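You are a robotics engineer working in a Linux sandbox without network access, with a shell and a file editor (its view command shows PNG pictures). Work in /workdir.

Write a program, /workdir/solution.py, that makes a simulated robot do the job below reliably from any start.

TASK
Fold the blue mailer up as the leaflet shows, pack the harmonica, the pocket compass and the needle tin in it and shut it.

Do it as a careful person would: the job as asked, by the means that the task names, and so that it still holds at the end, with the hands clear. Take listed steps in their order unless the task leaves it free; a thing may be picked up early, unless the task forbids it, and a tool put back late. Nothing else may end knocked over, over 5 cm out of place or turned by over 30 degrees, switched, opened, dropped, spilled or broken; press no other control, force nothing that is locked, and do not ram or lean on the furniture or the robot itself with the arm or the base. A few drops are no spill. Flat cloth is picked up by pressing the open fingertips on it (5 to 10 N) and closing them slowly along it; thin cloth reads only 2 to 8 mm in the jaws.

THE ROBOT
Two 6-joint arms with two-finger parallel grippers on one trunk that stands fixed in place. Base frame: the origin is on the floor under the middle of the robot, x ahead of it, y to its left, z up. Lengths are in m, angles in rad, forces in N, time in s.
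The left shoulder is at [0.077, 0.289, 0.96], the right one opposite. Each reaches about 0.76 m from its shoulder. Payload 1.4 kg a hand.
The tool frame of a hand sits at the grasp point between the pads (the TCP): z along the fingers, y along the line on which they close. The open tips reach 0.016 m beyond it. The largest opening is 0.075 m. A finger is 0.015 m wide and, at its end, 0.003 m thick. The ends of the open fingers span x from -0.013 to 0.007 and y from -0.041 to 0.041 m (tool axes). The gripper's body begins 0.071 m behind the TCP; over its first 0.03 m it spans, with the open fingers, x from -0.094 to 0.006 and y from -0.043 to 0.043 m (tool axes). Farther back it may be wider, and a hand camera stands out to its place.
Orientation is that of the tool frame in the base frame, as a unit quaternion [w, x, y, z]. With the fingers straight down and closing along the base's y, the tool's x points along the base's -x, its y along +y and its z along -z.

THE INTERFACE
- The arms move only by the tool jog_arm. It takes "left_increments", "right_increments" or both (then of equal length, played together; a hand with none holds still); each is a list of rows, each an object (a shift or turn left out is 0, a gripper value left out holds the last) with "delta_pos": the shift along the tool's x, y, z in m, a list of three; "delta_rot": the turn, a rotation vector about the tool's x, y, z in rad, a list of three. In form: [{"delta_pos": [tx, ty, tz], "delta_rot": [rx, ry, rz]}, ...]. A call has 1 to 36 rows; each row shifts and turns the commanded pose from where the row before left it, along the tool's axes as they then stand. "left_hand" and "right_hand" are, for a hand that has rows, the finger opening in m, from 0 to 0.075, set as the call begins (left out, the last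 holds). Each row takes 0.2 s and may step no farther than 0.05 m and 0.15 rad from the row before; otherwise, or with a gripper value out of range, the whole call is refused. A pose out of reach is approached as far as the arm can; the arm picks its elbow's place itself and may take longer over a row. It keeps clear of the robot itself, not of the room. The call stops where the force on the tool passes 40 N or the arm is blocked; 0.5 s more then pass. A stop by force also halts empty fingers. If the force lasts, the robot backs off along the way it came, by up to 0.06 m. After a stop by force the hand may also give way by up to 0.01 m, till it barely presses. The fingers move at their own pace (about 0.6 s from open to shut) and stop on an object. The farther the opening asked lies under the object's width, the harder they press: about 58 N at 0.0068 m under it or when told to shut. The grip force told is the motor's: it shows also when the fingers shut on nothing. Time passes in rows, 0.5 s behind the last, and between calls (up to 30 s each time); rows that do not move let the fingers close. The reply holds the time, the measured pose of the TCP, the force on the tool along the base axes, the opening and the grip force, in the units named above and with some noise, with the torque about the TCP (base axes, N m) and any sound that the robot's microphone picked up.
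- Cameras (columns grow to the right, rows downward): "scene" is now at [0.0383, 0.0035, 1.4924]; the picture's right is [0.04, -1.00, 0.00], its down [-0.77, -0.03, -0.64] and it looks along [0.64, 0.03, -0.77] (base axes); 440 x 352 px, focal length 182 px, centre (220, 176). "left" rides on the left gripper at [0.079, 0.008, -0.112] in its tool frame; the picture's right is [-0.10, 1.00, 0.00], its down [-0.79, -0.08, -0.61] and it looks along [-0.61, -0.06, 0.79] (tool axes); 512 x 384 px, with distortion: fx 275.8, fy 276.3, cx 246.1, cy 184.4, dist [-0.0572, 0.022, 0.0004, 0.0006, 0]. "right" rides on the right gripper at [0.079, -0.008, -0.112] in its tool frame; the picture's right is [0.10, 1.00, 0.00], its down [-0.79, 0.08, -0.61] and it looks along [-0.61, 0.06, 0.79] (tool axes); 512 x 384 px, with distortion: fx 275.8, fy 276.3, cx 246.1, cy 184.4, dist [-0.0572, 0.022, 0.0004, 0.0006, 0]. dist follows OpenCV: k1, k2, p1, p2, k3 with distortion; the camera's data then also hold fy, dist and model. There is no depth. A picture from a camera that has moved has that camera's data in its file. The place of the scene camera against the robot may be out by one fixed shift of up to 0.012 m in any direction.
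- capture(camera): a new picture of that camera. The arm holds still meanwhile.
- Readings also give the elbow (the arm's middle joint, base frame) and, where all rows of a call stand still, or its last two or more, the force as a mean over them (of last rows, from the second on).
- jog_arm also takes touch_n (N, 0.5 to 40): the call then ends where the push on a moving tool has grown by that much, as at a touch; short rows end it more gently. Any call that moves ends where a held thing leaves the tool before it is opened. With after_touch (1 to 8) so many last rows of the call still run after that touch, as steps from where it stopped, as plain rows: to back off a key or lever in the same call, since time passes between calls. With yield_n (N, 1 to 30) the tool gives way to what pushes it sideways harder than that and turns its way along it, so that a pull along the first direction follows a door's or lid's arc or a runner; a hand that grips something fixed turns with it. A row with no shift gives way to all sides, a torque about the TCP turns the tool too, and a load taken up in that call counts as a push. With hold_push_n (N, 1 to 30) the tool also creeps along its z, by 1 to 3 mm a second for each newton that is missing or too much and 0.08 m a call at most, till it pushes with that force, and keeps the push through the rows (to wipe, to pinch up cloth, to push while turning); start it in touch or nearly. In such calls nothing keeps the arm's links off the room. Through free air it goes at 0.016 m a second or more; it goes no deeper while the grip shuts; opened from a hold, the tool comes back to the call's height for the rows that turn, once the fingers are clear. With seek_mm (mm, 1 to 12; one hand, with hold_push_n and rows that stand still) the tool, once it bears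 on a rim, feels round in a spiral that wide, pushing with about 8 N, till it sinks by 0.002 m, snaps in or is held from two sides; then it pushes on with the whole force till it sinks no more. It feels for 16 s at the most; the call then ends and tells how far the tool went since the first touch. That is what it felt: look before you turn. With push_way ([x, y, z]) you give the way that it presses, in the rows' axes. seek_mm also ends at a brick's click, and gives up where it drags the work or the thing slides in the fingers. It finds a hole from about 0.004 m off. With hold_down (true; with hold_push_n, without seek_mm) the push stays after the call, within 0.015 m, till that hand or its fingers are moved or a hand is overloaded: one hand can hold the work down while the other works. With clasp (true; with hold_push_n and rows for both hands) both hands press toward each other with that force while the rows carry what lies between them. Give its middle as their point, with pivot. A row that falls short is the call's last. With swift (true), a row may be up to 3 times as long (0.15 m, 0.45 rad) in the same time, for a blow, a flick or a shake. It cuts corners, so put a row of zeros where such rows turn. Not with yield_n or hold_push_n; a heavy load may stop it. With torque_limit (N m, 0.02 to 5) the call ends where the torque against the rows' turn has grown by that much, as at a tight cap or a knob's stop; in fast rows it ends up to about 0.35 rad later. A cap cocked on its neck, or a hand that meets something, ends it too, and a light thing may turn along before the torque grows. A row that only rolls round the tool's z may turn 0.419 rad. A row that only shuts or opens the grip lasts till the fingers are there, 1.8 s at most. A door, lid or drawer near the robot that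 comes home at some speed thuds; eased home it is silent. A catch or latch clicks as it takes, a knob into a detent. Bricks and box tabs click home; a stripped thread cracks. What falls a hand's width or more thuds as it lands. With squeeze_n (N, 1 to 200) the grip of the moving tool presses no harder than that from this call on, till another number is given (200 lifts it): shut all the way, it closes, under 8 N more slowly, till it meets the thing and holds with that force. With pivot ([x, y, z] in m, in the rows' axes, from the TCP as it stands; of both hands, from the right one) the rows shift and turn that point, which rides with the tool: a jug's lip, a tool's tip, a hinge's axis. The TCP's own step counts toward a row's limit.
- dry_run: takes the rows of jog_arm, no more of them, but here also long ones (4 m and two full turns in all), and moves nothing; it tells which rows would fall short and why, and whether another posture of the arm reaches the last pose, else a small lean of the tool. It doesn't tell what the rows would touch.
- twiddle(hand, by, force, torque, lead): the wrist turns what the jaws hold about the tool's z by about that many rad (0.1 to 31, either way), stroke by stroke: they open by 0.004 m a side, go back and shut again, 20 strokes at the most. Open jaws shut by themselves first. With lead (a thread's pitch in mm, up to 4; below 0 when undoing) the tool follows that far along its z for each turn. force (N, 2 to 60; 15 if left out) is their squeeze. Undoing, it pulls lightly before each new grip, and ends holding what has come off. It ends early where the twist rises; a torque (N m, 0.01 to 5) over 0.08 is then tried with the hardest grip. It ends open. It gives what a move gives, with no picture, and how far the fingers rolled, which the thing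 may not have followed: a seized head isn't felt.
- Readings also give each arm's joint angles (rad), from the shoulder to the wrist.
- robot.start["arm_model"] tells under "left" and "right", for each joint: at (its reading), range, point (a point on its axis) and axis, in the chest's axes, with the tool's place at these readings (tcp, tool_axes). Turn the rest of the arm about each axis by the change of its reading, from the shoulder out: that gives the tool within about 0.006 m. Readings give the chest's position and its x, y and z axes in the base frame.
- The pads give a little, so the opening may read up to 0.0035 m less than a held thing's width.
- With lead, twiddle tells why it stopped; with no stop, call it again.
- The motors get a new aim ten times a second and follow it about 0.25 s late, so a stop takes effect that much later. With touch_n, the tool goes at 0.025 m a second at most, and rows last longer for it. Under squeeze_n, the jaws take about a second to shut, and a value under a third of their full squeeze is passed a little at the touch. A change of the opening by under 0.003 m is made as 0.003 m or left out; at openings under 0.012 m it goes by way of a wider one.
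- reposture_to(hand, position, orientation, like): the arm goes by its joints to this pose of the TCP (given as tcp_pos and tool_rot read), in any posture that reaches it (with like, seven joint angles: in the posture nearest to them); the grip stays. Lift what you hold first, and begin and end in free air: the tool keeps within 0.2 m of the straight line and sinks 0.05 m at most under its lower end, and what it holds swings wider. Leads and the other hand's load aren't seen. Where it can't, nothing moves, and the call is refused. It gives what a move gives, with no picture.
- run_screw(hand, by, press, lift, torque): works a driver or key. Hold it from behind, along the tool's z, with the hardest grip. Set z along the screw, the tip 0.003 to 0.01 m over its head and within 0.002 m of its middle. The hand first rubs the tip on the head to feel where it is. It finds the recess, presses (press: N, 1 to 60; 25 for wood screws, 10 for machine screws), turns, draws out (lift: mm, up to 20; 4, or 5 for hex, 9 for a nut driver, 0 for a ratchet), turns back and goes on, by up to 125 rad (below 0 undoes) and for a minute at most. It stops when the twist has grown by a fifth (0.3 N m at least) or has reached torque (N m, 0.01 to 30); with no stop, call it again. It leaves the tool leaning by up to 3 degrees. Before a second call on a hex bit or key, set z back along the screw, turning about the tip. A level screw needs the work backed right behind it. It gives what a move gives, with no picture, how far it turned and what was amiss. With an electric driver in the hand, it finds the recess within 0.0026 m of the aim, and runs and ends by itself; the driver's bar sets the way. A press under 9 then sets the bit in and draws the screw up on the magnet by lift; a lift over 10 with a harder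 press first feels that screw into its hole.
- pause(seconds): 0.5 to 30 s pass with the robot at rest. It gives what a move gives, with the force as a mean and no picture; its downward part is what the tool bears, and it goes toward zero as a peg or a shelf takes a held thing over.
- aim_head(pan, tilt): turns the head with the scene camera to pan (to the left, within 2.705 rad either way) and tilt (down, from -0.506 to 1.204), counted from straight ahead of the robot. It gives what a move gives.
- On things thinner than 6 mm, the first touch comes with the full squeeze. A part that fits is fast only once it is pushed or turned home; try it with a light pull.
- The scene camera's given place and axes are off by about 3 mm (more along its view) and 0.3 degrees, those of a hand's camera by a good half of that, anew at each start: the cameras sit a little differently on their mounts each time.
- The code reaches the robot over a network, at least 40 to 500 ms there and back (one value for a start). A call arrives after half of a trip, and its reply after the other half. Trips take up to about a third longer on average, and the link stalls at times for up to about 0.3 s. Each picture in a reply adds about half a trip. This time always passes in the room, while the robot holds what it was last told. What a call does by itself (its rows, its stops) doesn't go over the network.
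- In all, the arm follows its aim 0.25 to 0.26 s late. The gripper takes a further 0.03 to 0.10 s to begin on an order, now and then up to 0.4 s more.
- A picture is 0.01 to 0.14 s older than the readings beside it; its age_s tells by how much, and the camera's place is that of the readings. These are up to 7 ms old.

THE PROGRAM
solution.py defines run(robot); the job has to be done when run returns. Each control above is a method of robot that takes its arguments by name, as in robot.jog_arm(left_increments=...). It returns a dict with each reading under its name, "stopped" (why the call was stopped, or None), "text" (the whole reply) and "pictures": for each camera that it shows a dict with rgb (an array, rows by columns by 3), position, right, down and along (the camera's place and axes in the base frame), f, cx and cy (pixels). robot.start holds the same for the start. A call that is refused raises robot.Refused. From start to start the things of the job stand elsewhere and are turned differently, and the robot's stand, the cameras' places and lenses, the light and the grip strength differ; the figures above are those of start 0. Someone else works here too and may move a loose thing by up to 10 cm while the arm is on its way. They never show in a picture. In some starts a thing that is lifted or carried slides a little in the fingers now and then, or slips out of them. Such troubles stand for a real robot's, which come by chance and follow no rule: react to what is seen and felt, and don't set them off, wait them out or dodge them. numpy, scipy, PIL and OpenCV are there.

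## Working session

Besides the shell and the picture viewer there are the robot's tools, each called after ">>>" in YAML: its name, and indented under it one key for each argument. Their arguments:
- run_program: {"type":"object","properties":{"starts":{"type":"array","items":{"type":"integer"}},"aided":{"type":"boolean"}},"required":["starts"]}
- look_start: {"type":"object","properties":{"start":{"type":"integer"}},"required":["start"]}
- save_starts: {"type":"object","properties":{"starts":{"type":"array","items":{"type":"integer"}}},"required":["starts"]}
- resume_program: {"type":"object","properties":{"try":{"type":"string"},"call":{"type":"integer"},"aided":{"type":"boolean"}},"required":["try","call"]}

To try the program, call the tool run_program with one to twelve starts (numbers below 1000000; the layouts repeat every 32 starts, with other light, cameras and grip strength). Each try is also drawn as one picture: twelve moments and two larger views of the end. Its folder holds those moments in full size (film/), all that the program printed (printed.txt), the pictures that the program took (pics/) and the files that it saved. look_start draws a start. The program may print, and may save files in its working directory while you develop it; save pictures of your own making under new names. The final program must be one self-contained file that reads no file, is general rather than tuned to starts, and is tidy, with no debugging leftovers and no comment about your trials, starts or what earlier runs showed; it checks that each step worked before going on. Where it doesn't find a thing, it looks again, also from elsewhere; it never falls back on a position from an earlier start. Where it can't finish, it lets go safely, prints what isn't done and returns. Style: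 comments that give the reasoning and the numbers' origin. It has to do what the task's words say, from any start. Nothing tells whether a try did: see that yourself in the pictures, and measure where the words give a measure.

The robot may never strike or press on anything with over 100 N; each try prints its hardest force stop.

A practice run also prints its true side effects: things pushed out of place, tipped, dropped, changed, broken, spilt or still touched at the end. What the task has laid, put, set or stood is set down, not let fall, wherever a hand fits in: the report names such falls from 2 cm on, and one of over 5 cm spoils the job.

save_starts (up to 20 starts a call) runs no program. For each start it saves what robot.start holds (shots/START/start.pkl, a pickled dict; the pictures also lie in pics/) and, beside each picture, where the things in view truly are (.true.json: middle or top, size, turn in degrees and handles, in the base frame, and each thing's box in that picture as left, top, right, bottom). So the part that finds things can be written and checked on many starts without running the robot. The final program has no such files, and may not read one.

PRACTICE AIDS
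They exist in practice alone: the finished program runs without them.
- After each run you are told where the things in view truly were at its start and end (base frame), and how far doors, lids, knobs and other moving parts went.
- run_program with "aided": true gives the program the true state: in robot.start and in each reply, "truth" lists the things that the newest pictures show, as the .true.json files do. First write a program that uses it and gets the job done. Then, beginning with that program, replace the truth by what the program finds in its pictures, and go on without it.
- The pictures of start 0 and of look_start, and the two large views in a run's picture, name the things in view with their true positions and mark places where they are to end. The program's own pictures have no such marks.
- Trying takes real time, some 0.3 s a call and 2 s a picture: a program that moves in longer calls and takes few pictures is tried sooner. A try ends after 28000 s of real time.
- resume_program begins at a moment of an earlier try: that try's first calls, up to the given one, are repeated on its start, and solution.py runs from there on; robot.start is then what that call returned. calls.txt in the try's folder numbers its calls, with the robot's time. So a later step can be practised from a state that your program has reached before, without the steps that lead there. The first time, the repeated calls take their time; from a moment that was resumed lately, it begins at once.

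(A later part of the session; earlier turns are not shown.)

>>> run_program:
  starts: [24,13,22,5]
  aided: true

```text
start 24: the program ran to its end; ended at 1050 s after 781 calls; force stops 0; side effects: order box right side is still touched; order box right inner is still touched; order box left inner is still touched; picture: runs/068_start24/film.png
truly, at the start (base frame, m): blue mailer middle [0.516, 0.025, 0.741], turned 5.0 degrees; harmonica middle [0.409, -0.269, 0.748], turned -166.0 degrees; blue mailer inside top [0.515, 0.029, 0.743], turned 5.0 degrees; pocket compass middle [0.431, -0.373, 0.748], turned -74.0 degrees; needle tin middle [0.592, 0.411, 0.748], turned -175.0 degrees; blue mailer left front ear middle [0.416, -0.067, 0.741], turned to -0.0 degrees (shut 90.0, open 0.0); blue mailer left inner wall middle [0.328, 0.007, 0.741], turned to -0.0 degrees (shut 90.0, open 0.0); blue mailer left wall top middle [0.362, 0.01, 0.741], turned to -0.0 degrees (shut 90.0, open 0.0); blue mailer left outer wall middle [0.396, 0.013, 0.741], turned to -0.0 degrees (shut 90.0, open 0.0); blue mailer front wall middle [0.524, -0.058, 0.741], turned to 0.0 degrees (shut 90.0, open 0.0); blue mailer left back ear middle [0.401, 0.096, 0.741], turned to 0.0 degrees (shut 90.0, open 0.0); blue mailer left lid wing middle [0.401, 0.179, 0.741], turned to 0.0 degrees (shut 90.0, open 0.0); blue mailer back wall middle [0.508, 0.107, 0.741], turned to -0.0 degrees (shut 90.0, open 0.0); blue mailer lid middle [0.5, 0.188, 0.741], turned to -0.0 degrees (shut 90.0, open 0.0); blue mailer right front ear middle [0.63, -0.047, 0.741], turned to -0.0 degrees (shut 90.0, open 0.0); blue mailer tuck flap middle [0.493, 0.266, 0.741], turned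 to -0.0 degrees (shut 90.0, open 0.0)
truly, at the end (base frame, m): blue mailer middle [0.406, -0.047, 0.753], turned -97.0 degrees; harmonica middle [0.379, -0.438, 0.748], turned 157.0 degrees; blue mailer inside top [0.41, -0.047, 0.755], turned -97.0 degrees; needle tin middle [0.592, 0.411, 0.748], turned -175.0 degrees; blue mailer right wall top middle [0.396, -0.131, 0.83], turned to 57.3 degrees (shut 90.0, open 0.0); blue mailer right inner wall middle [0.399, -0.103, 0.814], turned to 67.5 degrees (shut 90.0, open 0.0); blue mailer right front ear middle [0.365, -0.123, 0.796], turned to 88.2 degrees (shut 90.0, open 0.0); blue mailer right outer wall middle [0.396, -0.134, 0.796], turned to 81.7 degrees (shut 90.0, open 0.0); blue mailer left inner wall middle [0.417, 0.051, 0.803], turned to 61.7 degrees (shut 90.0, open 0.0); blue mailer left front ear middle [0.385, 0.046, 0.773], turned to 85.6 degrees (shut 90.0, open 0.0); blue mailer left wall top middle [0.42, 0.082, 0.792], turned to 55.6 degrees (shut 90.0, open 0.0); blue mailer left outer wall middle [0.418, 0.062, 0.765], turned to 55.3 degrees (shut 90.0, open 0.0); blue mailer left back ear middle [0.447, 0.039, 0.773], turned to 87.0 degrees (shut 90.0, open 0.0); blue mailer right lid wing middle [0.461, -0.138, 0.877], turned to -0.2 degrees (shut 90.0, open 0.0); blue mailer front wall middle [0.353, -0.036, 0.784], turned to 85.4 degrees (shut 90.0, open 0.0); blue mailer left lid wing middle [0.483, 0.059, 0.851], turned to -0.1 degrees (shut 90.0, open 0.0)
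truly, parts that move: blue mailer left front ear turns from 90 (shut) to 0 (open) degrees: -0 at the start, -18.3 to 145.1 on the way, 85.6 at the end; blue mailer left inner wall turns from 90 (shut) to 0 (open) degrees: -0 at the start, -0 to 110 on the way, 61.7 at the end; blue mailer left wall top turns from 90 (shut) to 0 (open) degrees: -0 at the start, -0 to 98.3 on the way, 55.6 at the end; blue mailer left outer wall turns from 90 (shut) to 0 (open) degrees: -0 at the start, -0.8 to 90.4 on the way, 55.3 at the end; blue mailer front wall turns from 90 (shut) to 0 (open) degrees: 0 at the start, -0.1 to 143 on the way, 85.4 at the end; blue mailer left back ear turns from 90 (shut) to 0 (open) degrees: 0 at the start, -25.4 to 147.4 on the way, 87 at the end; blue mailer left lid wing turns from 90 (shut) to 0 (open) degrees: 0 at the start, -0.1 to 0.2 on the way, -0.1 at the end; blue mailer back wall turns from 90 (shut) to 0 (open) degrees: -0 at the start, -0 to 145.6 on the way, 85.7 at the end
TROUBLE the left side has not clicked home @ fold_side:1848<left_side:1866<steps:2005

start 13: the program ran to its end; ended at 1414 s after 1153 calls; force stops 0; side effects: none; picture: runs/068_start13/film.png
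truly, at the start (base frame, m): blue mailer middle [0.469, 0.072, 0.741], turned -18.0 degrees; harmonica middle [0.422, -0.323, 0.748], turned 170.0 degrees; blue mailer inside top [0.47, 0.076, 0.743], turned -18.0 degrees; pocket compass middle [0.459, -0.174, 0.748], turned 68.0 degrees; needle tin middle [0.533, 0.516, 0.748], turned 133.0 degrees; blue mailer left front ear middle [0.341, 0.027, 0.741], turned to -0.0 degrees (shut 90.0, open 0.0); blue mailer front wall middle [0.443, -0.007, 0.741], turned to 0.0 degrees (shut 90.0, open 0.0); blue mailer left inner wall middle [0.289, 0.129, 0.741], turned to -0.0 degrees (shut 90.0, open 0.0); blue mailer left wall top middle [0.321, 0.119, 0.741], turned to -0.0 degrees (shut 90.0, open 0.0); blue mailer left outer wall middle [0.354, 0.108, 0.741], turned to -0.0 degrees (shut 90.0, open 0.0); blue mailer left back ear middle [0.391, 0.182, 0.741], turned to 0.0 degrees (shut 90.0, open 0.0); blue mailer left lid wing middle [0.424, 0.259, 0.741], turned to 0.0 degrees (shut 90.0, open 0.0); blue mailer right front ear middle [0.546, -0.039, 0.741], turned to -0.0 degrees (shut 90.0, open 0.0); blue mailer back wall middle [0.494, 0.151, 0.741], turned to -0.0 degrees (shut 90.0, open 0.0); blue mailer lid middle [0.519, 0.228, 0.741], turned to -0.0 degrees (shut 90.0, open 0.0); blue mailer right outer wall middle [0.583, 0.035, 0.741], turned to -0.0 degrees (shut 90.0, open 0.0)
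truly, at the end (base frame, m): blue mailer middle [0.421, -0.038, 0.741], turned 4.0 degrees; harmonica middle [0.425, -0.012, 0.751], turned 3.0 degrees; blue mailer inside top [0.421, -0.034, 0.743], turned 4.0 degrees; pocket compass middle [0.452, -0.058, 0.751], turned 146.0 degrees; needle tin middle [0.397, -0.059, 0.751], turned -90.0 degrees; copper shield can middle [0.405, -0.47, 0.773], turned -90.0 degrees; copper shield can middle [0.405, -0.56, 0.773], turned -90.0 degrees; blue mailer left front ear middle [0.337, -0.075, 0.773], turned to 86.5 degrees (shut 90.0, open 0.0); silvered amplifier tube middle [0.527, -0.482, 0.79], turned -90.0 degrees; blue mailer left inner wall middle [0.324, -0.045, 0.804], turned to 61.6 degrees (shut 90.0, open 0.0); blue mailer front wall middle [0.425, -0.092, 0.773], turned to 86.1 degrees (shut 90.0, open 0.0); blue mailer left wall top middle [0.294, -0.047, 0.793], turned to 54.6 degrees (shut 90.0, open 0.0); blue mailer left lid wing middle [0.317, 0.01, 0.854], turned to 1.2 degrees (shut 90.0, open 0.0); blue mailer tuck flap middle [0.419, -0.009, 0.917], turned to 61.2 degrees (shut 90.0, open 0.0); blue mailer left outer wall middle [0.313, -0.046, 0.766], turned to 49.9 degrees (shut 90.0, open 0.0); blue mailer lid middle [0.417, 0.018, 0.854], turned to 7.1 degrees (shut 90.0, open 0.0)
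truly, parts that move: blue mailer left front ear turns from 90 (shut) to 0 (open) degrees: -0 at the start, -21.2 to 146.4 on the way, 86.5 at the end; blue mailer front wall turns from 90 (shut) to 0 (open) degrees: 0 at the start, 0 to 144.1 on the way, 86.1 at the end; blue mailer left inner wall turns from 90 (shut) to 0 (open) degrees: -0 at the start, -0.1 to 111.1 on the way, 61.6 at the end; blue mailer left wall top turns from 90 (shut) to 0 (open) degrees: -0 at the start, -0 to 98.2 on the way, 54.6 at the end; blue mailer left outer wall turns from 90 (shut) to 0 (open) degrees: -0 at the start, -0 to 90.4 on the way, 49.9 at the end; blue mailer left back ear turns from 90 (shut) to 0 (open) degrees: 0 at the start, -27.9 to 147.3 on the way, 89.4 at the end; blue mailer left lid wing turns from 90 (shut) to 0 (open) degrees: 0 at the start, -7.3 to 18.9 on the way, 1.2 at the end; blue mailer right front ear turns from 90 (shut) to 0 (open) degrees: -0 at the start, -21.2 to 145.8 on the way, 86.5 at the end
all steps done

start 22: the program ran to its end; ended at 1146 s after 894 calls; force stops 0; side effects: order box on the floor; picture: runs/068_start22/film.png
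truly, at the start (base frame, m): blue mailer middle [0.545, 0.051, 0.741], turned 40.0 degrees; harmonica middle [0.507, -0.228, 0.748], turned 153.0 degrees; blue mailer inside top [0.542, 0.054, 0.743], turned 40.0 degrees; pocket compass middle [0.629, -0.239, 0.748], turned 42.0 degrees; needle tin middle [0.386, 0.346, 0.748], turned 67.0 degrees; copper shield can middle [0.455, -0.57, 0.773], turned -90.0 degrees; copper shield can middle [0.455, -0.66, 0.773], turned -90.0 degrees; blue mailer left lid wing middle [0.362, 0.111, 0.741], turned to 0.0 degrees (shut 90.0, open 0.0); blue mailer tuck flap middle [0.388, 0.235, 0.741], turned to -0.0 degrees (shut 90.0, open 0.0); blue mailer lid middle [0.438, 0.176, 0.741], turned to -0.0 degrees (shut 90.0, open 0.0); silvered amplifier tube middle [0.577, -0.582, 0.79], turned -90.0 degrees; blue mailer left back ear middle [0.41, 0.043, 0.741], turned to 0.0 degrees (shut 90.0, open 0.0); amber detector tube middle [0.577, -0.648, 0.79], turned -90.0 degrees; blue mailer back wall middle [0.491, 0.114, 0.741], turned to -0.0 degrees (shut 90.0, open 0.0); blue mailer right lid wing middle [0.515, 0.241, 0.741], turned to 0.0 degrees (shut 90.0, open 0.0); silvered amplifier tube middle [0.643, -0.549, 0.79], turned -90.0 degrees
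truly, at the end (base frame, m): harmonica middle [0.596, 0.034, 0.748], turned -87.0 degrees; blue mailer inside top [0.246, -0.318, 0.07], turned -157.0 degrees; pocket compass middle [0.629, -0.239, 0.748], turned 42.0 degrees; needle tin middle [0.385, 0.428, 0.748], turned 22.0 degrees; leaflet middle [0.886, -0.053, 0.873], turned -97.0 degrees
truly, parts that move: blue mailer left lid wing turns from 90 (shut) to 0 (open) degrees: 0 at the start, -0.3 to 0.3 on the way, -0.3 at the end; blue mailer tuck flap turns from 90 (shut) to 0 (open) degrees: -0 at the start, -0 to 42.1 on the way, 16.7 at the end; blue mailer lid turns from 90 (shut) to 0 (open) degrees: -0 at the start, -15.1 to 8.8 on the way, -2.1 at the end; blue mailer left back ear turns from 90 (shut) to 0 (open) degrees: 0 at the start, -19.5 to 147.9 on the way, 87.8 at the end; blue mailer back wall turns from 90 (shut) to 0 (open) degrees: -0 at the start, -0.1 to 143.4 on the way, 85.8 at the end; blue mailer right lid wing turns from 90 (shut) to 0 (open) degrees: 0 at the start, -0.4 to 0.1 on the way, -0.3 at the end; blue mailer left inner wall turns from 90 (shut) to 0 (open) degrees: -0 at the start, -0.1 to 109.8 on the way, 53.2 at the end; blue mailer left wall top turns from 90 (shut) to 0 (open) degrees: -0 at the start, -0.1 to 99.4 on the way, 56.1 at the end
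TROUBLE the right hand cannot reach [ 0.5 -0.   0.9] (55 mm) @ posture:232<travel:1047<pack:1379<pack_all:1873<steps:2005

start 5: the program ran to its end; ended at 1011 s after 872 calls; force stops 0; side effects: order box front is still touched; sold harmonica is still touched; picture: runs/068_start5/film.png
truly, at the start (base frame, m): blue mailer middle [0.454, -0.012, 0.741], turned -37.0 degrees; harmonica middle [0.422, -0.254, 0.748], turned 62.0 degrees; blue mailer inside top [0.456, -0.008, 0.743], turned -37.0 degrees; pocket compass middle [0.555, -0.207, 0.748], turned -112.0 degrees; needle tin middle [0.378, 0.35, 0.748], turned 15.0 degrees; blue mailer left inner wall middle [0.303, 0.102, 0.741], turned to -0.0 degrees (shut 90.0, open 0.0); blue mailer left wall top middle [0.33, 0.081, 0.741], turned to -0.0 degrees (shut 90.0, open 0.0); blue mailer left outer wall middle [0.358, 0.06, 0.741], turned to -0.0 degrees (shut 90.0, open 0.0); blue mailer left back ear middle [0.417, 0.118, 0.741], turned to 0.0 degrees (shut 90.0, open 0.0); blue mailer left front ear middle [0.319, -0.012, 0.741], turned to -0.0 degrees (shut 90.0, open 0.0); blue mailer left lid wing middle [0.472, 0.18, 0.741], turned to 0.0 degrees (shut 90.0, open 0.0); blue mailer back wall middle [0.504, 0.055, 0.741], turned to -0.0 degrees (shut 90.0, open 0.0); blue mailer front wall middle [0.404, -0.078, 0.741], turned to 0.0 degrees (shut 90.0, open 0.0); blue mailer lid middle [0.552, 0.12, 0.741], turned to -0.0 degrees (shut 90.0, open 0.0); blue mailer right front ear middle [0.491, -0.141, 0.741], turned to -0.0 degrees (shut 90.0, open 0.0); blue mailer tuck flap middle [0.599, 0.182, 0.741], turned to -0.0 degrees (shut 90.0, open 0.0)
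truly, at the end (base frame, m): blue mailer middle [0.333, -0.275, 0.8], turned -38.0 degrees; harmonica middle [0.335, -0.211, 0.861], turned 116.0 degrees; blue mailer inside top [0.334, -0.275, 0.796], turned -38.0 degrees; pocket compass middle [0.582, -0.314, 0.748], turned -139.0 degrees; needle tin middle [0.365, 0.384, 0.748], turned 16.0 degrees; blue mailer front wall middle [0.357, -0.246, 0.846], turned to 91.2 degrees (shut 90.0, open 0.0); blue mailer left inner wall middle [0.289, -0.2, 0.796], turned to 89.5 degrees (shut 90.0, open 0.0); blue mailer left outer wall middle [0.283, -0.196, 0.796], turned to 89.5 degrees (shut 90.0, open 0.0); blue mailer lid middle [0.398, -0.192, 0.742], turned to 6.8 degrees (shut 90.0, open 0.0); blue mailer left lid wing middle [0.319, -0.131, 0.743], turned to 0.1 degrees (shut 90.0, open 0.0); blue mailer tuck flap middle [0.445, -0.132, 0.75], turned to 16.1 degrees (shut 90.0, open 0.0); blue mailer right lid wing middle [0.476, -0.254, 0.742], turned to 0.7 degrees (shut 90.0, open 0.0); copper shield can middle [0.355, -0.62, 0.773], turned -90.0 degrees; silvered amplifier tube middle [0.543, -0.599, 0.79], turned -90.0 degrees; silvered amplifier tube middle [0.477, -0.632, 0.79], turned -90.0 degrees
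truly, parts that move: blue mailer left inner wall turns from 90 (shut) to 0 (open) degrees: -0 at the start, -0 to 111 on the way, 89.5 at the end; blue mailer left wall top turns from 90 (shut) to 0 (open) degrees: -0 at the start, -0.1 to 96.5 on the way, 89.8 at the end; blue mailer left outer wall turns from 90 (shut) to 0 (open) degrees: -0 at the start, -0 to 90.4 on the way, 89.5 at the end; blue mailer left back ear turns from 90 (shut) to 0 (open) degrees: 0 at the start, -19.1 to 143.8 on the way, 89.4 at the end; blue mailer left front ear turns from 90 (shut) to 0 (open) degrees: -0 at the start, -27.9 to 147.6 on the way, 89.4 at the end; blue mailer left lid wing turns from 90 (shut) to 0 (open) degrees: 0 at the start, -0.3 to 0.2 on the way, 0.1 at the end; blue mailer back wall turns from 90 (shut) to 0 (open) degrees: -0 at the start, -0 to 143.3 on the way, 91.3 at the end; blue mailer front wall turns from 90 (shut) to 0 (open) degrees: 0 at the start, 0 to 146.5 on the way, 91.2 at the end
TROUBLE a row fell short @ send:344<follow:364<rest:381<rest:2033<settle:402<pack:1376<pack_all:1873<steps:2005
```

```bash
cd /workdir && for s in 24 13 22 5; do echo "#### $s"; sed -n '/===== right_side/,$p' runs/068_start$s/notes.txt | cut -c1-220 | head -70; done
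```

```text
#### 24
566 ===== right_side
573 M pinch<pinch_ear err 0 0 0.4 (prior 0 0 0.3) fw=86(+4) bw=68 l=-6 tf=18(+3) lfe=87(-3) lbe=87(+8) rfe=85 rbe=85(+5) misfit 0.02
582    pinch left back ear left 2.0
590 M tilt_up<fold_side err -5 -1 0.4 (prior -3 -2 1.4) fw=85 bw=88 l=-6 tf=18 lfe=86 lbe=91 llw=-0(-4) rfe=85 rbe=85(+4) misfit 0.01
623 M roll_in<fold_side err -5 1 -0.4 (prior -6 0 -0.6) fw=85(+4) bw=88 l=-6 tf=18(+4) lfe=86 lbe=90 llw=-0(-4) rfe=85 rbe=85(+5) row=43 misfit 0.02
649    >> 891.4 stopped in row 3 (right hand): the held thing left the tool; the commanded pose is now the measured one
653   r {'rows': 3, 'opening': 0} fw=85 bw=88 rfe=90 rbe=90 row=90 rwt=68 riw=112 grip 49.9 gap 8.4 [ 26.4 -85.9  19.5]
655   r {'rows': 3, 'opening': 0.0115} fw=85 bw=88 rfe=89 rbe=89 row=90 rwt=71 riw=104 grip 5.4 gap 11.0 [ 25.4 -84.5  17.8]
658   r {'rows': 3} fw=85 bw=88 rfe=90 rbe=90 row=90 rwt=71 riw=108 grip 1.1 gap 11.2 [-44.  -86.8  64.9]
660   r {'rows': 3, 'opening': 0.008} fw=85 bw=88 rfe=91 rbe=91 row=90 rwt=69 riw=109 grip 24.9 gap 10.0 [-43.7 -87.3  65. ]
662   r {'rows': 12, 'opening': 0.0115} fw=85 bw=88 rfe=90 rbe=90 row=90 rwt=70 riw=108 grip 1.0 gap 12.0 [-43.5 -86.9  64.8]
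671 M fold_side<right_side err -2 3 0.1 (prior -6 0 -0.4) fw=85(-3) bw=88 l=-6 tf=18 lfe=84 lbe=87(+13) llw=-0(-5) rfe=90(-4) rbe=90 row=90(-3) rwt=70(+21) riw=108(-18) misfit 0.03
671 == checkpoint right_side t None
671 ===== left_side
678 M pinch<pinch_side err -1 3 0.0 (prior -2 3 0.1) fw=85 bw=88 l=-6 tf=18 lfe=84(+13) lbe=87(+11) rfe=90 rbe=90 row=90(-3) rwt=70(+21) riw=108(-18) misfit 0.03
688    pinch floor right 8.4
698 M tilt_up<fold_side err -1 -2 -0.4 (prior 1 2 -0.0) fw=85(+3) bw=88 l=-6 tf=18 lfe=84(+13) lbe=87(+6) rfe=90 rbe=90 row=90(-3) rwt=69(+22) riw=111(-21) misfit 0.03
733 M roll_in<fold_side err -3 2 0.5 (prior 0 0 0.6) fw=85(+6) bw=88 l=-6(+4) tf=18 lfe=87(+10) lbe=87(+16) low=40 rfe=90 rbe=90 row=90(-4) rwt=69(+22) riw=111(-21) misfit 0.04
759    >> 1024.1 stopped in row 3 (left hand): the held thing left the tool; the commanded pose is now the measured one
763   r {'rows': 3, 'opening': 0} fw=86 bw=88 lfe=90 lbe=90 low=90 lwt=70 liw=110 grip 49.6 gap 8.4 [29.5 82.3 22.7]
765   r {'rows': 3, 'opening': 0.0115} fw=86 bw=88 lfe=90 lbe=90 low=90 lwt=70 liw=109 grip 0.1 gap 11.6 [25.8 81.7 17.6]
768   r {'rows': 3} fw=86 bw=88 lfe=90 lbe=90 low=90 lwt=70 liw=108 grip 1.3 gap 11.8 [-43.1  83.2  65.6]
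770   r {'rows': 3, 'opening': 0.008} fw=86 bw=88 lfe=90 lbe=90 low=90 lwt=69 liw=109 grip 26.2 gap 10.0 [-43.   83.8  65.7]
772   r {'rows': 12, 'opening': 0.0115} fw=86 bw=88 lfe=90 lbe=90 low=90 lwt=70 liw=108 grip 1.3 gap 12.0 [-42.8  83.   65.9]
781 M fold_side<left_side err 8 11 5.5 (prior 9 15 6.5) fw=85 bw=86(-5) l=-6(+5) tf=18 lfe=86(+11) lbe=87(+13) low=55(+9) lwt=56(+36) liw=62(+29) rfe=88 rbe=90 row=82(+5) rwt=57(+34) riw=68(+22) misfit 0.05
781 TROUBLE the left side has not clicked home @ fold_side:1848<left_side:1866<steps:2005
#### 13
613 ===== right_side
620 M pinch<pinch_ear err 1 -0 0.4 (prior -1 -0 -0.2) fw=86(+5) bw=68 l=-7 tf=17(+6) lfe=87(-3) lbe=87(+5) rfe=86(-3) rbe=85(+7) misfit 0.02
629    pinch left back ear left 2.1
637 M tilt_up<fold_side err 0 -1 0.3 (prior 0 -0 -2.6) fw=86(+5) bw=89 l=-7 tf=17 lfe=87(-3) lbe=88(+3) rfe=86(-3) rbe=85(+10) misfit 0.01
673 M roll_in<fold_side err -4 1 -0.0 (prior -7 3 -3.7) fw=86(+5) bw=87 l=-7 tf=17(+6) lfe=86 lbe=86(+5) rfe=86(-3) rbe=85(+11) row=43(-3) misfit 0.02
679 M roll_in<fold_side err -4 -1 0.4 (prior -4 1 -0.0) fw=86(+6) bw=87 l=-7 tf=17(+7) lfe=86 lbe=86(+5) rfe=86(-3) rbe=85(+12) row=43(-3) rwt=1(+3) misfit 0.02
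708   r {'rows': 3, 'opening': 0} fw=86 bw=88 rfe=90 rbe=90 row=90 rwt=70 riw=110 grip 58.0 gap 8.6 [ 32.1 -82.2  27.1]
710   r {'rows': 3, 'opening': 0.0115} fw=86 bw=88 rfe=90 rbe=90 row=90 rwt=70 riw=109 grip 0.0 gap 11.6 [ 30.  -82.   22.1]
713   r {'rows': 3} fw=86 bw=88 rfe=90 rbe=90 row=90 rwt=71 riw=108 grip 0.7 gap 11.7 [-40.  -86.9  67.3]
715   r {'rows': 3, 'opening': 0.008} fw=86 bw=88 rfe=91 rbe=91 row=90 rwt=69 riw=110 grip 31.9 gap 9.6 [-40.4 -86.1  67.5]
717   r {'rows': 12, 'opening': 0.0115} fw=86 bw=88 rfe=90 rbe=90 row=90 rwt=70 riw=108 grip 0.8 gap 11.8 [-39.9 -86.6  67.2]
726 M fold_side<right_side err -1 0 0.6 (prior -6 -3 -1.6) fw=86(-3) bw=88 l=-7 tf=17(+5) lfe=86 lbe=85(+6) rfe=90 rbe=90(+8) row=90 rwt=70(+22) riw=109(-19) misfit 0.02
726 == checkpoint right_side t None
726 ===== left_side
732 M pinch<pinch_side err 2 -2 0.6 (prior -1 0 0.6) fw=86(+4) bw=88 l=-7 tf=17(+6) lfe=86 lbe=85(+5) rfe=90 rbe=90 row=90 rwt=70(+22) riw=109(-19) misfit 0.04
742    pinch floor right 8.3
754 M tilt_up<fold_side err -0 -2 -0.2 (prior 2 -0 0.0) fw=86(+7) bw=88 l=-7 tf=17(+4) lfe=86 lbe=85(+5) rfe=90 rbe=90 row=90 rwt=66(+25) riw=114(-24) misfit 0.03
787 M roll_in<fold_side err -3 2 0.1 (prior 2 2 0.8) fw=86(+10) bw=88 l=-7(+3) tf=17(+4) lfe=87 lbe=87(+17) low=43 rfe=90 rbe=90 row=90 rwt=66(+26) riw=114(-24) misfit 0.04
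814    >> 956.9 stopped in row 3 (left hand): the held thing left the tool; the commanded pose is now the measured one
818   r {'rows': 3, 'opening': 0} fw=86 bw=88 lfe=90 lbe=90 low=90 lwt=69 liw=111 grip 58.4 gap 8.5 [28.6 80.5 26.6]
820   r {'rows': 3, 'opening': 0.0115} fw=86 bw=88 lfe=90 lbe=90 low=90 lwt=70 liw=104 grip 7.3 gap 12.7 [28.7 78.8 27.4]
823   r {'rows': 3} fw=86 bw=88 lfe=89 lbe=90 low=90 lwt=70 liw=106 grip 3.5 gap 12.1 [-39.6  81.4  67.5]
825   r {'rows': 3, 'opening': 0.008} fw=86 bw=88 lfe=90 lbe=90 low=90 lwt=70 liw=109 grip 20.7 gap 9.7 [-38.8  82.   67.7]
827   r {'rows': 12, 'opening': 0.0115} fw=86 bw=88 lfe=90 lbe=90 low=90 lwt=70 liw=108 grip 0.1 gap 11.3 [-38.6  82.   67.7]
836 M fold_side<left_side err 10 10 7.4 (prior 23 23 3.1) fw=86(+15) bw=88 l=-7(+9) tf=17(+11) lfe=90 lbe=90(+15) low=90(+6) lwt=70(+20) liw=108(-18) llw=-0(-8) rfe=88 rbe=90 row=84(+6) rwt=58(+34) riw=72(+18) misfit 0.0
841 M left_side err 1 -3 0.3 (prior 8 -14 7.4) fw=86(+4) bw=88 l=-7 tf=17(+4) lfe=90 lbe=90 low=90(+6) lwt=70(+20) liw=108(-18) llw=-0(-4) rfe=86(+4) rbe=90 row=52(+38) rwt=53(+39) riw=64(+26) misfit 0.03
841 == checkpoint left_side t None
841 ===== pack_all
846 S harmonica 0.72 [ 0. -5.] 2
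856    pick harmonica right gap 26.5
859    in hand 0.62 [ 2.2 -0.5]
873    in box harmonica 0.34410708455762323 3063
878 S pocket compass 0.78 [ 5. -2.] 0
884    pick pocket compass right gap 46.8
887    in hand 0.62 [ 1.  -0.1]
900    in box pocket compass 0.7882225823878984 3702
906 S needle tin 1.06 [1. 1.] -1
916    pick needle tin left gap 36.8
916    park needle tin [536.3 517.2] [530. 480.]
925 S needle tin 1.11 [1.8 1.5] 0
930 S needle tin 1.13 [0. 1.] 1
941    pick needle tin left gap 35.5
943    in hand 0.85 [ 0.9 -0.3]
959    in box needle tin 0.9720149253731343 2680
959 == checkpoint pack_all t None
959 ===== fold_wings
966 M pinch<pinch_front err -2 -3 1.1 (prior 2 -2 0.3) fw=86(+4) bw=86(+4) l=-8(-12) tf=17(+17) lfe=90 lbe=90 low=90(+6) lwt=70(+20) liw=108(-18) llw=-0(-10) rfe=81(+9) rbe=85(+5) row=41(+49) rwt=54(+37) riw=67(+23) misf
976    pinch front wall right 2.6
983 M push_flap<fold_wings err -0 1 -0.0 (prior -4 -3 1.1) fw=89 bw=86(+4) l=-8(-5) tf=17(+3) lfe=90 lbe=90 low=90(+6) lwt=70(+20) liw=107(-17) rfe=84(+6) rbe=85(+5) row=41(+49) rwt=54(+37) riw=67(+23) misfit 0.01
1025 M pinch<pinch_front err 1 3 0.1 (prior 2 3 -1.0) fw=88 bw=91 l=6 tf=16(+11) lfe=90 lbe=89 low=90(+6) lwt=72(+18) liw=102(-12) llw=2(+82) rfe=86(+4) rbe=85(+5) row=41(+49) rwt=54(+37) riw=67(+23) rlw=0(+6) misfit 0.1
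1028 M pinch<pinch_front err 1 2 0.1 (prior 2 3 -1.0) fw=88 bw=91 l=6 tf=16(+12) lfe=90 lbe=89 low=90(+6) lwt=72(+18) liw=102(-12) llw=2(+81) rfe=86(+4) rbe=85(+5) row=41(+49) rwt=54(+37) riw=67(+23) misfit 0.12
1037    pinch front wall left 2.5
1043 M push_flap<fold_wings err -0 1 1.3 (prior -2 6 1.1) fw=89 bw=90 l=7 tf=20 lfe=89 lbe=89 low=85(+11) lwt=62(+28) liw=72(+18) llw=1(+81) rfe=86(+4) rbe=85(+5) row=41(+49) rwt=54(+37) riw=67(+23) misfit 0.02
1049    >> 1258.1 the left forearm leant on something, up to 6 N
1050    >> 1259.2 the left forearm leant on something, up to 6 N
1051    >> 1260.2 the left forearm leant on something, up to 6 N
1052    >> 1261.2 the left forearm leant on something, up to 5 N
1053    >> 1262.2 the left forearm leant on something, up to 5 N
1054    >> 1263.2 the left forearm leant on something, up to 5 N
1082 == checkpoint fold_wings t 1317.1
1082 ===== shut
1088 M shut err -2 2 1.1 (prior -3 -8 3.0) fw=86(+4) bw=89 l=6 tf=19 lfe=87(+3) lbe=89 low=52(+44) lwt=55(+35) liw=62(+28) llw=1(+82) rfe=87(+3) rbe=85(+5) row=44(+46) rwt=55(+37) riw=67(+23) rlw=90 misfit 0.01
1102 M shut err -3 2 0.6 (prior -2 4 0.1) fw=86(+4) bw=89 l=6 tf=19(+3) lfe=87(+3) lbe=89 low=51(+44) lwt=55(+35) liw=62(+28) llw=1(+83) rfe=87(+3) rbe=85(+5) row=44(+46) rwt=55(+37) riw=67(+23) rlw=90(-3) misfit 0.01
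1153 M shut err -17 16 -2.3 (prior -3 45 -5.4) fw=86(+4) bw=85(+5) l=7 tf=61(+18) lfe=86(+4) lbe=89 low=50(+46) lwt=55(+35) liw=62(+28) llw=1(+73) rfe=86(+4) rbe=85(+5) row=46(+44) rwt=55(+37) riw=69(+21) rlw=89(-19) mis
1153 == checkpoint shut t None
#### 22
642 ===== right_side
649 M pinch<pinch_ear err 2 -0 0.6 (prior 0 2 0.5) fw=87(+5) bw=67 tf=17(+3) lfe=88(-4) lbe=88(+5) rfe=85 rbe=88(+5) misfit 0.02
658    pinch left back ear left 2.1
666 M tilt_up<fold_side err -1 1 0.4 (prior 5 5 -0.4) fw=87(+6) bw=89 tf=17 lfe=88(-4) lbe=88(+3) rfe=85 rbe=88(+8) misfit 0.01
701 M roll_in<fold_side err -4 2 -0.3 (prior -3 3 -1.6) fw=86(+7) bw=88 l=-2(+3) tf=17 lfe=88(-4) lbe=89 rfe=86 rbe=88(+11) row=42 misfit 0.02
728    >> 948.6 stopped in row 3 (right hand): the held thing left the tool; the commanded pose is now the measured one
732   r {'rows': 3, 'opening': 0} fw=86 bw=89 rfe=90 rbe=90 row=90 rwt=70 riw=110 grip 56.3 gap 8.4 [ 25.1 -86.6  20.2]
734   r {'rows': 3, 'opening': 0.0115} fw=86 bw=89 rfe=90 rbe=90 row=90 rwt=70 riw=109 grip 0.4 gap 11.5 [ 24.1 -85.2  19.7]
737   r {'rows': 3} fw=86 bw=89 rfe=90 rbe=90 row=90 rwt=71 riw=108 grip 1.1 gap 11.5 [-46.  -86.   65.5]
739   r {'rows': 3, 'opening': 0.008} fw=86 bw=89 rfe=90 rbe=90 row=90 rwt=69 riw=110 grip 28.6 gap 9.8 [-45.9 -86.4  65.5]
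741   r {'rows': 12, 'opening': 0.0115} fw=86 bw=89 rfe=90 rbe=90 row=90 rwt=70 riw=108 grip 1.4 gap 11.9 [-45.5 -85.9  66.2]
750 M fold_side<right_side err -1 2 -0.1 (prior -8 -0 -0.3) fw=86(-3) bw=90 tf=17(+4) lfe=88(-6) lbe=88(+14) rfe=90(-4) rbe=90(+10) row=90 rwt=70(+20) riw=108(-18) misfit 0.03
750 == checkpoint right_side t None
750 ===== left_side
757 M pinch<pinch_side err 1 -2 -0.1 (prior -1 2 -0.1) fw=86(+7) bw=90 tf=17(+5) lfe=88(-6) lbe=88(+7) rfe=90 rbe=90 row=90 rwt=70(+20) riw=108(-18) misfit 0.03
766    pinch floor right 8.4
776 M tilt_up<fold_side err -1 -1 -0.4 (prior 2 -0 -0.0) fw=86(+12) bw=88 tf=17(+5) lfe=88(-6) lbe=88(+7) rfe=90 rbe=90 row=90 rwt=68(+21) riw=112(-22) misfit 0.03
811 M roll_in<fold_side err -4 2 0.3 (prior 2 -1 0.6) fw=86(+16) bw=88 l=-2(+5) tf=17(+3) lfe=88(-6) lbe=88(+21) low=41 rfe=90 rbe=90 row=90 rwt=68(+22) riw=112(-22) misfit 0.04
840   r {'rows': 3, 'opening': 0} fw=86 bw=88 lfe=90 lbe=90 low=90 lwt=70 liw=110 grip 56.1 gap 8.4 [27.4 81.8 19.7]
842   r {'rows': 3, 'opening': 0.0115} fw=86 bw=88 lfe=90 lbe=90 low=90 lwt=70 liw=109 grip 0.0 gap 11.5 [23.3 82.3 15.4]
845   r {'rows': 3} fw=86 bw=88 lfe=90 lbe=90 low=90 lwt=71 liw=108 grip 0.4 gap 11.5 [-46.1  83.5  64.1]
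847   r {'rows': 3, 'opening': 0.008} fw=86 bw=88 lfe=90 lbe=90 low=90 lwt=69 liw=109 grip 31.6 gap 9.8 [-46.   83.8  63.6]
849   r {'rows': 12, 'opening': 0.0115} fw=86 bw=88 lfe=90 lbe=90 low=90 lwt=70 liw=108 grip 0.8 gap 11.9 [-46.   83.3  64. ]
858 M fold_side<left_side err 19 17 13.5 (prior 13 25 6.3) fw=86(+15) bw=86(-11) l=-2(+10) tf=17(+7) lfe=87(-17) lbe=88(+22) low=49(+51) lwt=56(+34) liw=61(+29) llw=-0(-5) rfe=89 rbe=90 row=87(+3) rwt=67(+23) riw=82(+8) 
863 M left_side err 192 268 -37.0 (prior 190 276 -37.5) fw=86(+4) bw=86(+4) l=-2(+10) tf=17(+7) lfe=87(+3) lbe=88 low=43(+57) lwt=56(+34) liw=53(+37) llw=-0(-5) rfe=89 rbe=90 row=86(+4) rwt=60(+30) riw=78(+12) misfit 0.6
866 M left_side err 315 342 -34.1 (prior 190 276 -37.5) fw=86(+4) bw=86(+4) l=-2(+10) tf=17(+7) lfe=87(+3) lbe=88 low=43(+57) lwt=56(+34) liw=53(+37) llw=-0(-5) rfe=89 rbe=90 row=86(+4) rwt=60(+30) riw=78(+12) misfit 0.5
866 == checkpoint left_side t None
866 ===== pack_all
867    >> 1107.2 heard: thud
869 S harmonica 0.40 [ 3. -5.] 0
877    pick harmonica right gap 26.6
880    in hand 0.67 [10.4 -1.1]
894 TROUBLE the right hand cannot reach [ 0.5 -0.   0.9] (55 mm) @ posture:232<travel:1047<pack:1379<pack_all:1873<steps:2005
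#### 5
628 ===== right_side
635 M pinch<pinch_ear err 0 -1 0.7 (prior -1 -0 0.7) fw=88(+3) bw=68 tf=16 lfe=88(-4) lbe=86(+7) rfe=76(+7) rbe=79(+7) misfit 0.02
644    pinch left back ear left 2.2
652 M tilt_up<fold_side err -2 -1 0.4 (prior -2 -2 -0.3) fw=88 bw=90 tf=16(+6) lfe=87(-3) lbe=90 rfe=76(+7) rbe=79(+10) misfit 0.01
685 M roll_in<fold_side err -5 -1 0.4 (prior -6 -1 -1.6) fw=82(+7) bw=89 l=-0(+3) tf=16 lfe=87(-3) lbe=89 rfe=76(+7) rbe=84(+6) row=41 rwt=3 misfit 0.03
713   r {'rows': 3, 'opening': 0} fw=84 bw=88 rfe=90 rbe=90 row=90 rwt=67 riw=113 grip 52.9 gap 8.4 [ 29.1 -85.4  22.9]
715   r {'rows': 3, 'opening': 0.0115} fw=84 bw=88 rfe=90 rbe=90 row=90 rwt=69 riw=107 grip 4.0 gap 12.0 [ 29.5 -85.2  23.7]
718   r {'rows': 3} fw=84 bw=88 rfe=90 rbe=90 row=90 rwt=70 riw=107 grip 2.2 gap 11.8 [-39.1 -84.2  67.3]
720   r {'rows': 3, 'opening': 0.008} fw=84 bw=88 rfe=90 rbe=90 row=90 rwt=69 riw=110 grip 22.7 gap 9.6 [-39.2 -85.1  66.4]
722   r {'rows': 12, 'opening': 0.0115} fw=84 bw=89 rfe=90 rbe=90 row=90 rwt=70 riw=108 grip 0.7 gap 11.8 [-38.8 -84.1  66.8]
731 M fold_side<right_side err -1 1 0.5 (prior -8 -3 0.4) fw=84(-4) bw=90 tf=16(+3) lfe=83 lbe=86(+11) rfe=90 rbe=90 row=90 rwt=70(+21) riw=109(-19) misfit 0.03
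731 == checkpoint right_side t None
731 ===== left_side
738 M pinch<pinch_side err 2 -1 0.5 (prior -1 1 0.5) fw=84(+9) bw=90 tf=16(+4) lfe=83(+3) lbe=86(+10) rfe=90 rbe=90 row=90 rwt=70(+21) riw=109(-19) misfit 0.04
745    pinch floor right 8.4
757 M tilt_up<fold_side err -2 -2 0.0 (prior -1 -3 1.0) fw=84(+13) bw=88 tf=16(+5) lfe=83(+3) lbe=86(+6) rfe=90 rbe=90 row=90 rwt=68(+23) riw=112(-22) rlw=1(-3) misfit 0.03
792 M roll_in<fold_side err -2 2 0.2 (prior -1 -2 1.0) fw=84(+15) bw=88 l=0(+4) tf=16(+3) lfe=83(+3) lbe=86(+16) low=44 rfe=90 rbe=90 row=90 rwt=68(+23) riw=112(-22) rlw=1(-3) misfit 0.04
819    >> 951.5 stopped in row 3 (left hand): the held thing left the tool; the commanded pose is now the measured one
823   r {'rows': 3, 'opening': 0} fw=85 bw=88 lfe=90 lbe=90 low=90 lwt=69 liw=111 grip 53.0 gap 8.4 [31.9 83.6 24.7]
825   r {'rows': 3, 'opening': 0.0115} fw=85 bw=88 lfe=90 lbe=90 low=90 lwt=69 liw=107 grip 7.6 gap 11.5 [31.4 82.3 23.6]
828   r {'rows': 3} fw=85 bw=88 lfe=91 lbe=91 low=90 lwt=69 liw=110 grip 3.1 gap 12.0 [-38.3  82.4  66.5]
830   r {'rows': 3, 'opening': 0.008} fw=85 bw=88 lfe=90 lbe=90 low=90 lwt=69 liw=110 grip 26.4 gap 9.6 [-38.4  82.4  66.7]
831    >> 964.9 heard: click
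832   r {'rows': 12, 'opening': 0.0115} fw=87 bw=88 lfe=90 lbe=90 low=90 lwt=90 liw=89 grip 0.1 gap 11.8 [-38.5  82.1  64.2]
841 M fold_side<left_side err 22 14 6.6 (prior 21 20 3.2) fw=88(+10) bw=88(+12) l=0(+5) tf=16(+3) lfe=89(-3) lbe=89(+12) low=90(+7) lwt=90 liw=89 rfe=89 rbe=90 row=88 rwt=64(+26) riw=86(+4) misfit 0.07
846 M left_side err 187 247 -48.6 (prior 189 246 -48.4) fw=88 bw=88 l=0(+14) tf=16(+14) lfe=89 lbe=89 low=90(+7) lwt=90 liw=89 rfe=89 rbe=90 row=86 rwt=59(+32) riw=84(+6) misfit 0.59
849 M left_side err 35 75 -22.5 (prior 187 244 -47.4) fw=88 bw=88 l=0(-3) tf=16(-16) lfe=89 lbe=89 low=90(+7) lwt=90 liw=89 rfe=89 rbe=90 row=86 rwt=59(+32) riw=84(+6) rlw=1(-4) misfit 0.05
849 == checkpoint left_side t None
849 ===== pack_all
853 S harmonica 0.16 [-102.  -96.] -85
865    pick harmonica right gap 26.4
867    in hand 0.40 [5.8 1.7]
872    >> 1010.5 right hand out of reach, approached as far as the arm can: row 1 (row 1: the arm would meet the robot's body; short by 0.029 m and 0.105 rad)
872    .. right ahead 155 mm 31 deg [ 2.  7.  8. 14.  3.  4.]
872 TROUBLE a row fell short @ send:344<follow:364<rest:381<rest:2033<settle:402<pack:1376<pack_all:1873<steps:2005
```

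```bash
cd /workdir && grep -l "click" runs/*/notes.txt runs/*/printed.txt 2>/dev/null | head -50; for f in runs/06[0-7]*/notes.txt; do grep -H -B3 -A4 "heard: click" $f | cut -c1-230; done | head -150
```

```text
runs/063_start2/notes.txt
runs/064_start2/notes.txt
runs/065_start2/notes.txt
runs/067_start13/notes.txt
runs/067_start22/notes.txt
runs/067_start24/notes.txt
runs/067_start5/notes.txt
runs/068_start24/notes.txt
runs/068_start5/notes.txt
runs/046_start24/printed.txt
runs/048_start24/printed.txt
runs/050_start24/printed.txt
runs/063_start2/printed.txt
runs/064_start2/printed.txt
runs/065_start2/printed.txt
runs/067_start22/printed.txt
runs/067_start24/printed.txt
runs/067_start5/printed.txt
runs/068_start24/printed.txt
runs/067_start13/notes.txt-656    seat 0.009 8.6 43.5 
runs/067_start13/notes.txt-658    slid 8.6 43.5 
runs/067_start13/notes.txt-659    seat 0.006 9.0 25.7 
runs/067_start13/notes.txt:660    >> 810.4 heard: click
runs/067_start13/notes.txt:661    slid 9.0 25.1 heard: click
runs/067_start13/notes.txt-667 == checkpoint right_side t 819.5
runs/067_start13/notes.txt-667 ===== left_side
runs/067_start13/notes.txt-674 M pinch<pinch_side err 1 -2 0.4 (prior -2 -2 1.6) fw=82(+14) bw=90 l=-8 tf=17 lfe=-41(+121) lbe=88(+5) rfe=-56(+146) rbe=90 row=90 rwt=80(+10) riw=99(-9) rlw=0(-3) misfit 0.03
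runs/067_start13/notes.txt-682    pinch floor right 8.6
--
runs/067_start13/notes.txt-729 M roll_in<fold_side err -2 -1 0.0 (prior 1 -1 0.7) fw=82(+16) bw=90 l=-8 tf=17(+4) lfe=-42(+122) lbe=88(+7) low=41 liw=1(-3) rfe=-58(+148) rbe=90 row=90 rwt=80(+10) riw=100(-10) misfit 0.03
runs/067_start13/notes.txt-755    seat 0.0125 14.6 16.3 
runs/067_start13/notes.txt-757    slid 14.3 15.1 
runs/067_start13/notes.txt:758    >> 915.1 heard: click
runs/067_start13/notes.txt-758    >> 915.1 stopped in row 3 (left hand): the held thing left the tool; the commanded pose is now the measured one
runs/067_start13/notes.txt:760    seat 0.009 9.4 3.9 heard: click
runs/067_start13/notes.txt-771 M left_side err 1 -2 1.0 (prior 1 2 1.0) fw=82(+8) bw=90 l=-8 tf=17(+6) lfe=-57(+147) lbe=89 low=90 lwt=85(+5) liw=94(-4) rfe=-58(+148) rbe=90 row=90 rwt=80(+10) riw=99(-9) misfit 0.02
runs/067_start13/notes.txt-771 == checkpoint left_side t None
runs/067_start13/notes.txt-771 ===== pack_all
runs/067_start13/notes.txt-776 S harmonica 0.61 [ 1. -4.] 0
runs/067_start22/notes.txt-706    >> 928.7 stopped in row 3 (right hand): the held thing left the tool; the commanded pose is now the measured one
runs/067_start22/notes.txt-708    seat 0.0125 12.3 10.1 
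runs/067_start22/notes.txt-710    slid 12.3 9.2 
runs/067_start22/notes.txt:711    >> 936.0 heard: click
runs/067_start22/notes.txt:711    seat 0.009 9.1 56.0 heard: click
runs/067_start22/notes.txt-712    >> 937.6 stopped in row 2 (right hand): the held thing left the tool; the commanded pose is now the measured one
runs/067_start22/notes.txt-719 == checkpoint right_side t 947.9
runs/067_start22/notes.txt-719 ===== left_side
runs/067_start22/notes.txt-726 M pinch<pinch_side err -0 -2 0.2 (prior 1 -1 5.1) fw=82(+14) bw=89 l=-6 tf=16(+5) lfe=-40(+126) lbe=87(+7) llw=-0(+3) rfe=-56(+146) rbe=89 row=90 rwt=81(+9) riw=98(-8) misfit 0.03
runs/067_start24/notes.txt-651 M roll_in<fold_side err -6 -1 -0.2 (prior -6 1 -1.4) fw=87(-4) bw=90 l=-3 tf=17 lfe=-43(+127) lbe=90 rfe=-43(+125) rbe=83(+7) row=42 misfit 0.02
runs/067_start24/notes.txt-679    seat 0.0125 15.6 25.4 
runs/067_start24/notes.txt-681    slid 14.8 22.0 
runs/067_start24/notes.txt:682    >> 942.1 heard: click
runs/067_start24/notes.txt-682    >> 942.1 stopped in row 2 (right hand): the held thing left the tool; the commanded pose is now the measured one
runs/067_start24/notes.txt:684    seat 0.009 9.2 13.7 heard: click
runs/067_start24/notes.txt-690 == checkpoint right_side t 954.0
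runs/067_start24/notes.txt-690 ===== left_side
runs/067_start24/notes.txt-697 M pinch<pinch_side err -0 -0 -0.4 (prior -4 -2 1.8) fw=82(+12) bw=91 l=-4 tf=17(+4) lfe=-42(+127) lbe=87(+8) rfe=-57(+147) rbe=90 row=90 rwt=81(+9) riw=98(-8) misfit 0.03
runs/067_start24/notes.txt-706    pinch floor right 8.6
```

```bash
cd /workdir && grep -n "def roll\|def seat\|def side\|def fold_side" -A45 old/dev4/m_job.py | head -150; ls old old/e
```

```text
379:    def roll_box(self, arm, angle):
380-        """Tip the pinched mailer about the edge of its floor on the holder's side."""
381-        name, spot, rot = self.held
382-        edge, spin = self.box.point((0, 88 * arm.side, 0)), turn(self.box.way((1, 0, 0)), -angle * arm.side * DEG)
383-        pos, rot = edge + spin @ (self.box.point(spot, name) - edge), spin @ self.box.frame(name)[0] @ rot
384-        self.body.follow(Way(arm, (0, 0, 14)).to(push=np.zeros(6), rows=2).to(pos + angle * MM * UP, rot, rows=4))
385-        self.body.settle(arm, within=1.5 * MM, rounds=2)
386-
387:    def roll_in(self, arm, watch=None):
388-        box, body, side, gap = self.box, self.body, arm.side, 50
389-        tip = (2, -side * gap / 2, 15)
390-
391-        def station(v, w, lean, force, slope):
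392-            normal = box.way((0, side * np.sin(slope * DEG), -np.cos(slope * DEG)))
393-            along = box.way((0, -side * np.cos(slope * DEG), -np.sin(slope * DEG)))
394-            return box.point((-5, side * v, w)), self.hand(arm, lean, 28), force * normal, [normal, along]
395-
396-        keys = [(88.3 + 108 * np.cos(a * DEG), 108 * np.sin(a * DEG), 52, 1.5 * min(1, (a - 30) / 40), a - 180) for a in range(30, 91, 5)]
397-        keys += [(v, w, lean, 3, slope) for v, w, lean, slope in np.vstack([np.linspace(a, b, 5)[1:] for a, b in (
398-            ((88, 108, 52, -90), (70, 102, 50, -68)), ((70, 102, 50, -68), (55, 91, 45, -45)), ((55, 91, 45, -45), (47, 78, 34, -22)),
399-            ((47, 78, 34, -22), (44.7, 66, 25, 0)), ((44.7, 66, 25, 0), (42, 50, 15, 20)), ((42, 50, 15, 20), (40.5, 35, 6, 35)))])]
400-        stations = [station(*key) for key in keys]
401-        start, rot = stations[0][:2]
402-        body.follow(Way(arm, tip).to(start + box.way((0, 0.04 * side, 0.01)), rot, speed=0.015).to(start, speed=0.01), openings={arm: gap * MM})
403-        body.settle(arm, within=2 * MM, rounds=2)
404-        self.steer(arm, tip, stations + stations[-1:] * 4, (9, 2.5), watch=watch)
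405-        tip, rot = (2, 0, 15), self.hand(arm, 0, 28)
406-        body.follow(Way(arm, tip).to(box.point((-5, side * 72, 33)), rot, push=-2 * UP, rows=3), openings={arm: 0.036})
407-        body.follow(Way(arm, tip).to(box.point((-5, side * 82, 32)), rot, push=-1 * UP, rows=3), openings={arm: 0.022})
408-        body.heard = ''
409-        body.rest(arm, rows=3, opening=0)
410-        body.follow(Way(arm, tip).to(push=-13 * UP, rows=3))
411-        top = arm.pose()[0][2]
412-        for squeeze in (12, 8, 5):
413-            body.rest(arm, rows=3, opening=0, squeeze_n=squeeze)
414-            if watch: watch(squeeze);watch(squeeze)
415-            if top - arm.pose()[0][2] > 0.008:
416-                break
417-        body.follow(Way(arm, tip).by(-arm.lag()[:3], push=np.zeros(3), rows=3))
418-        body.rest(arm, rows=2, opening=0.03, squeeze_n=200)
419-        way = Way(arm)
420-        body.follow(way.by(-0.1 * way.rot[:, 2], speed=0.015))
421-        self.box = box.folded({arm.hand + name: 90 for name in (' outer wall', ' wall top', ' inner wall')})
422-        return 'click' in body.heard
423-
424-    def pinch_side(self, arm, u=-5, pitch=28):
425-        body, tip, box = self.body, (0, 0, 14), self.box
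426-        pos, rot = box.point((u, 85 * arm.side, 32)), self.hand(arm, 0, pitch)
427-        body.follow(Way(arm, tip).swing(pos - 0.075 * rot[:, 2], rot), openings={arm: 0.04})
428-        body.settle(arm, within=2 * MM, rounds=2)
429-        body.follow(Way(arm, tip).to(pos, speed=0.012))
430-        body.settle(arm, within=1.5 * MM, rounds=2)
431-        self.close_on(arm, box, 'floor', 0.016)
432-
old:
dev1
dev2
dev3
dev4
e

old/e:
e1.py
e10.py
e11.py
e12.py
e13.py
e14.py
e15.py
e16.py
e17.py
e18.py
e19.py
e2.py
e20.py
e21.py
e22.py
e23.py
e3.py
e4.py
e5.py
e6.py
e7.py
e8.py
e9.py
```

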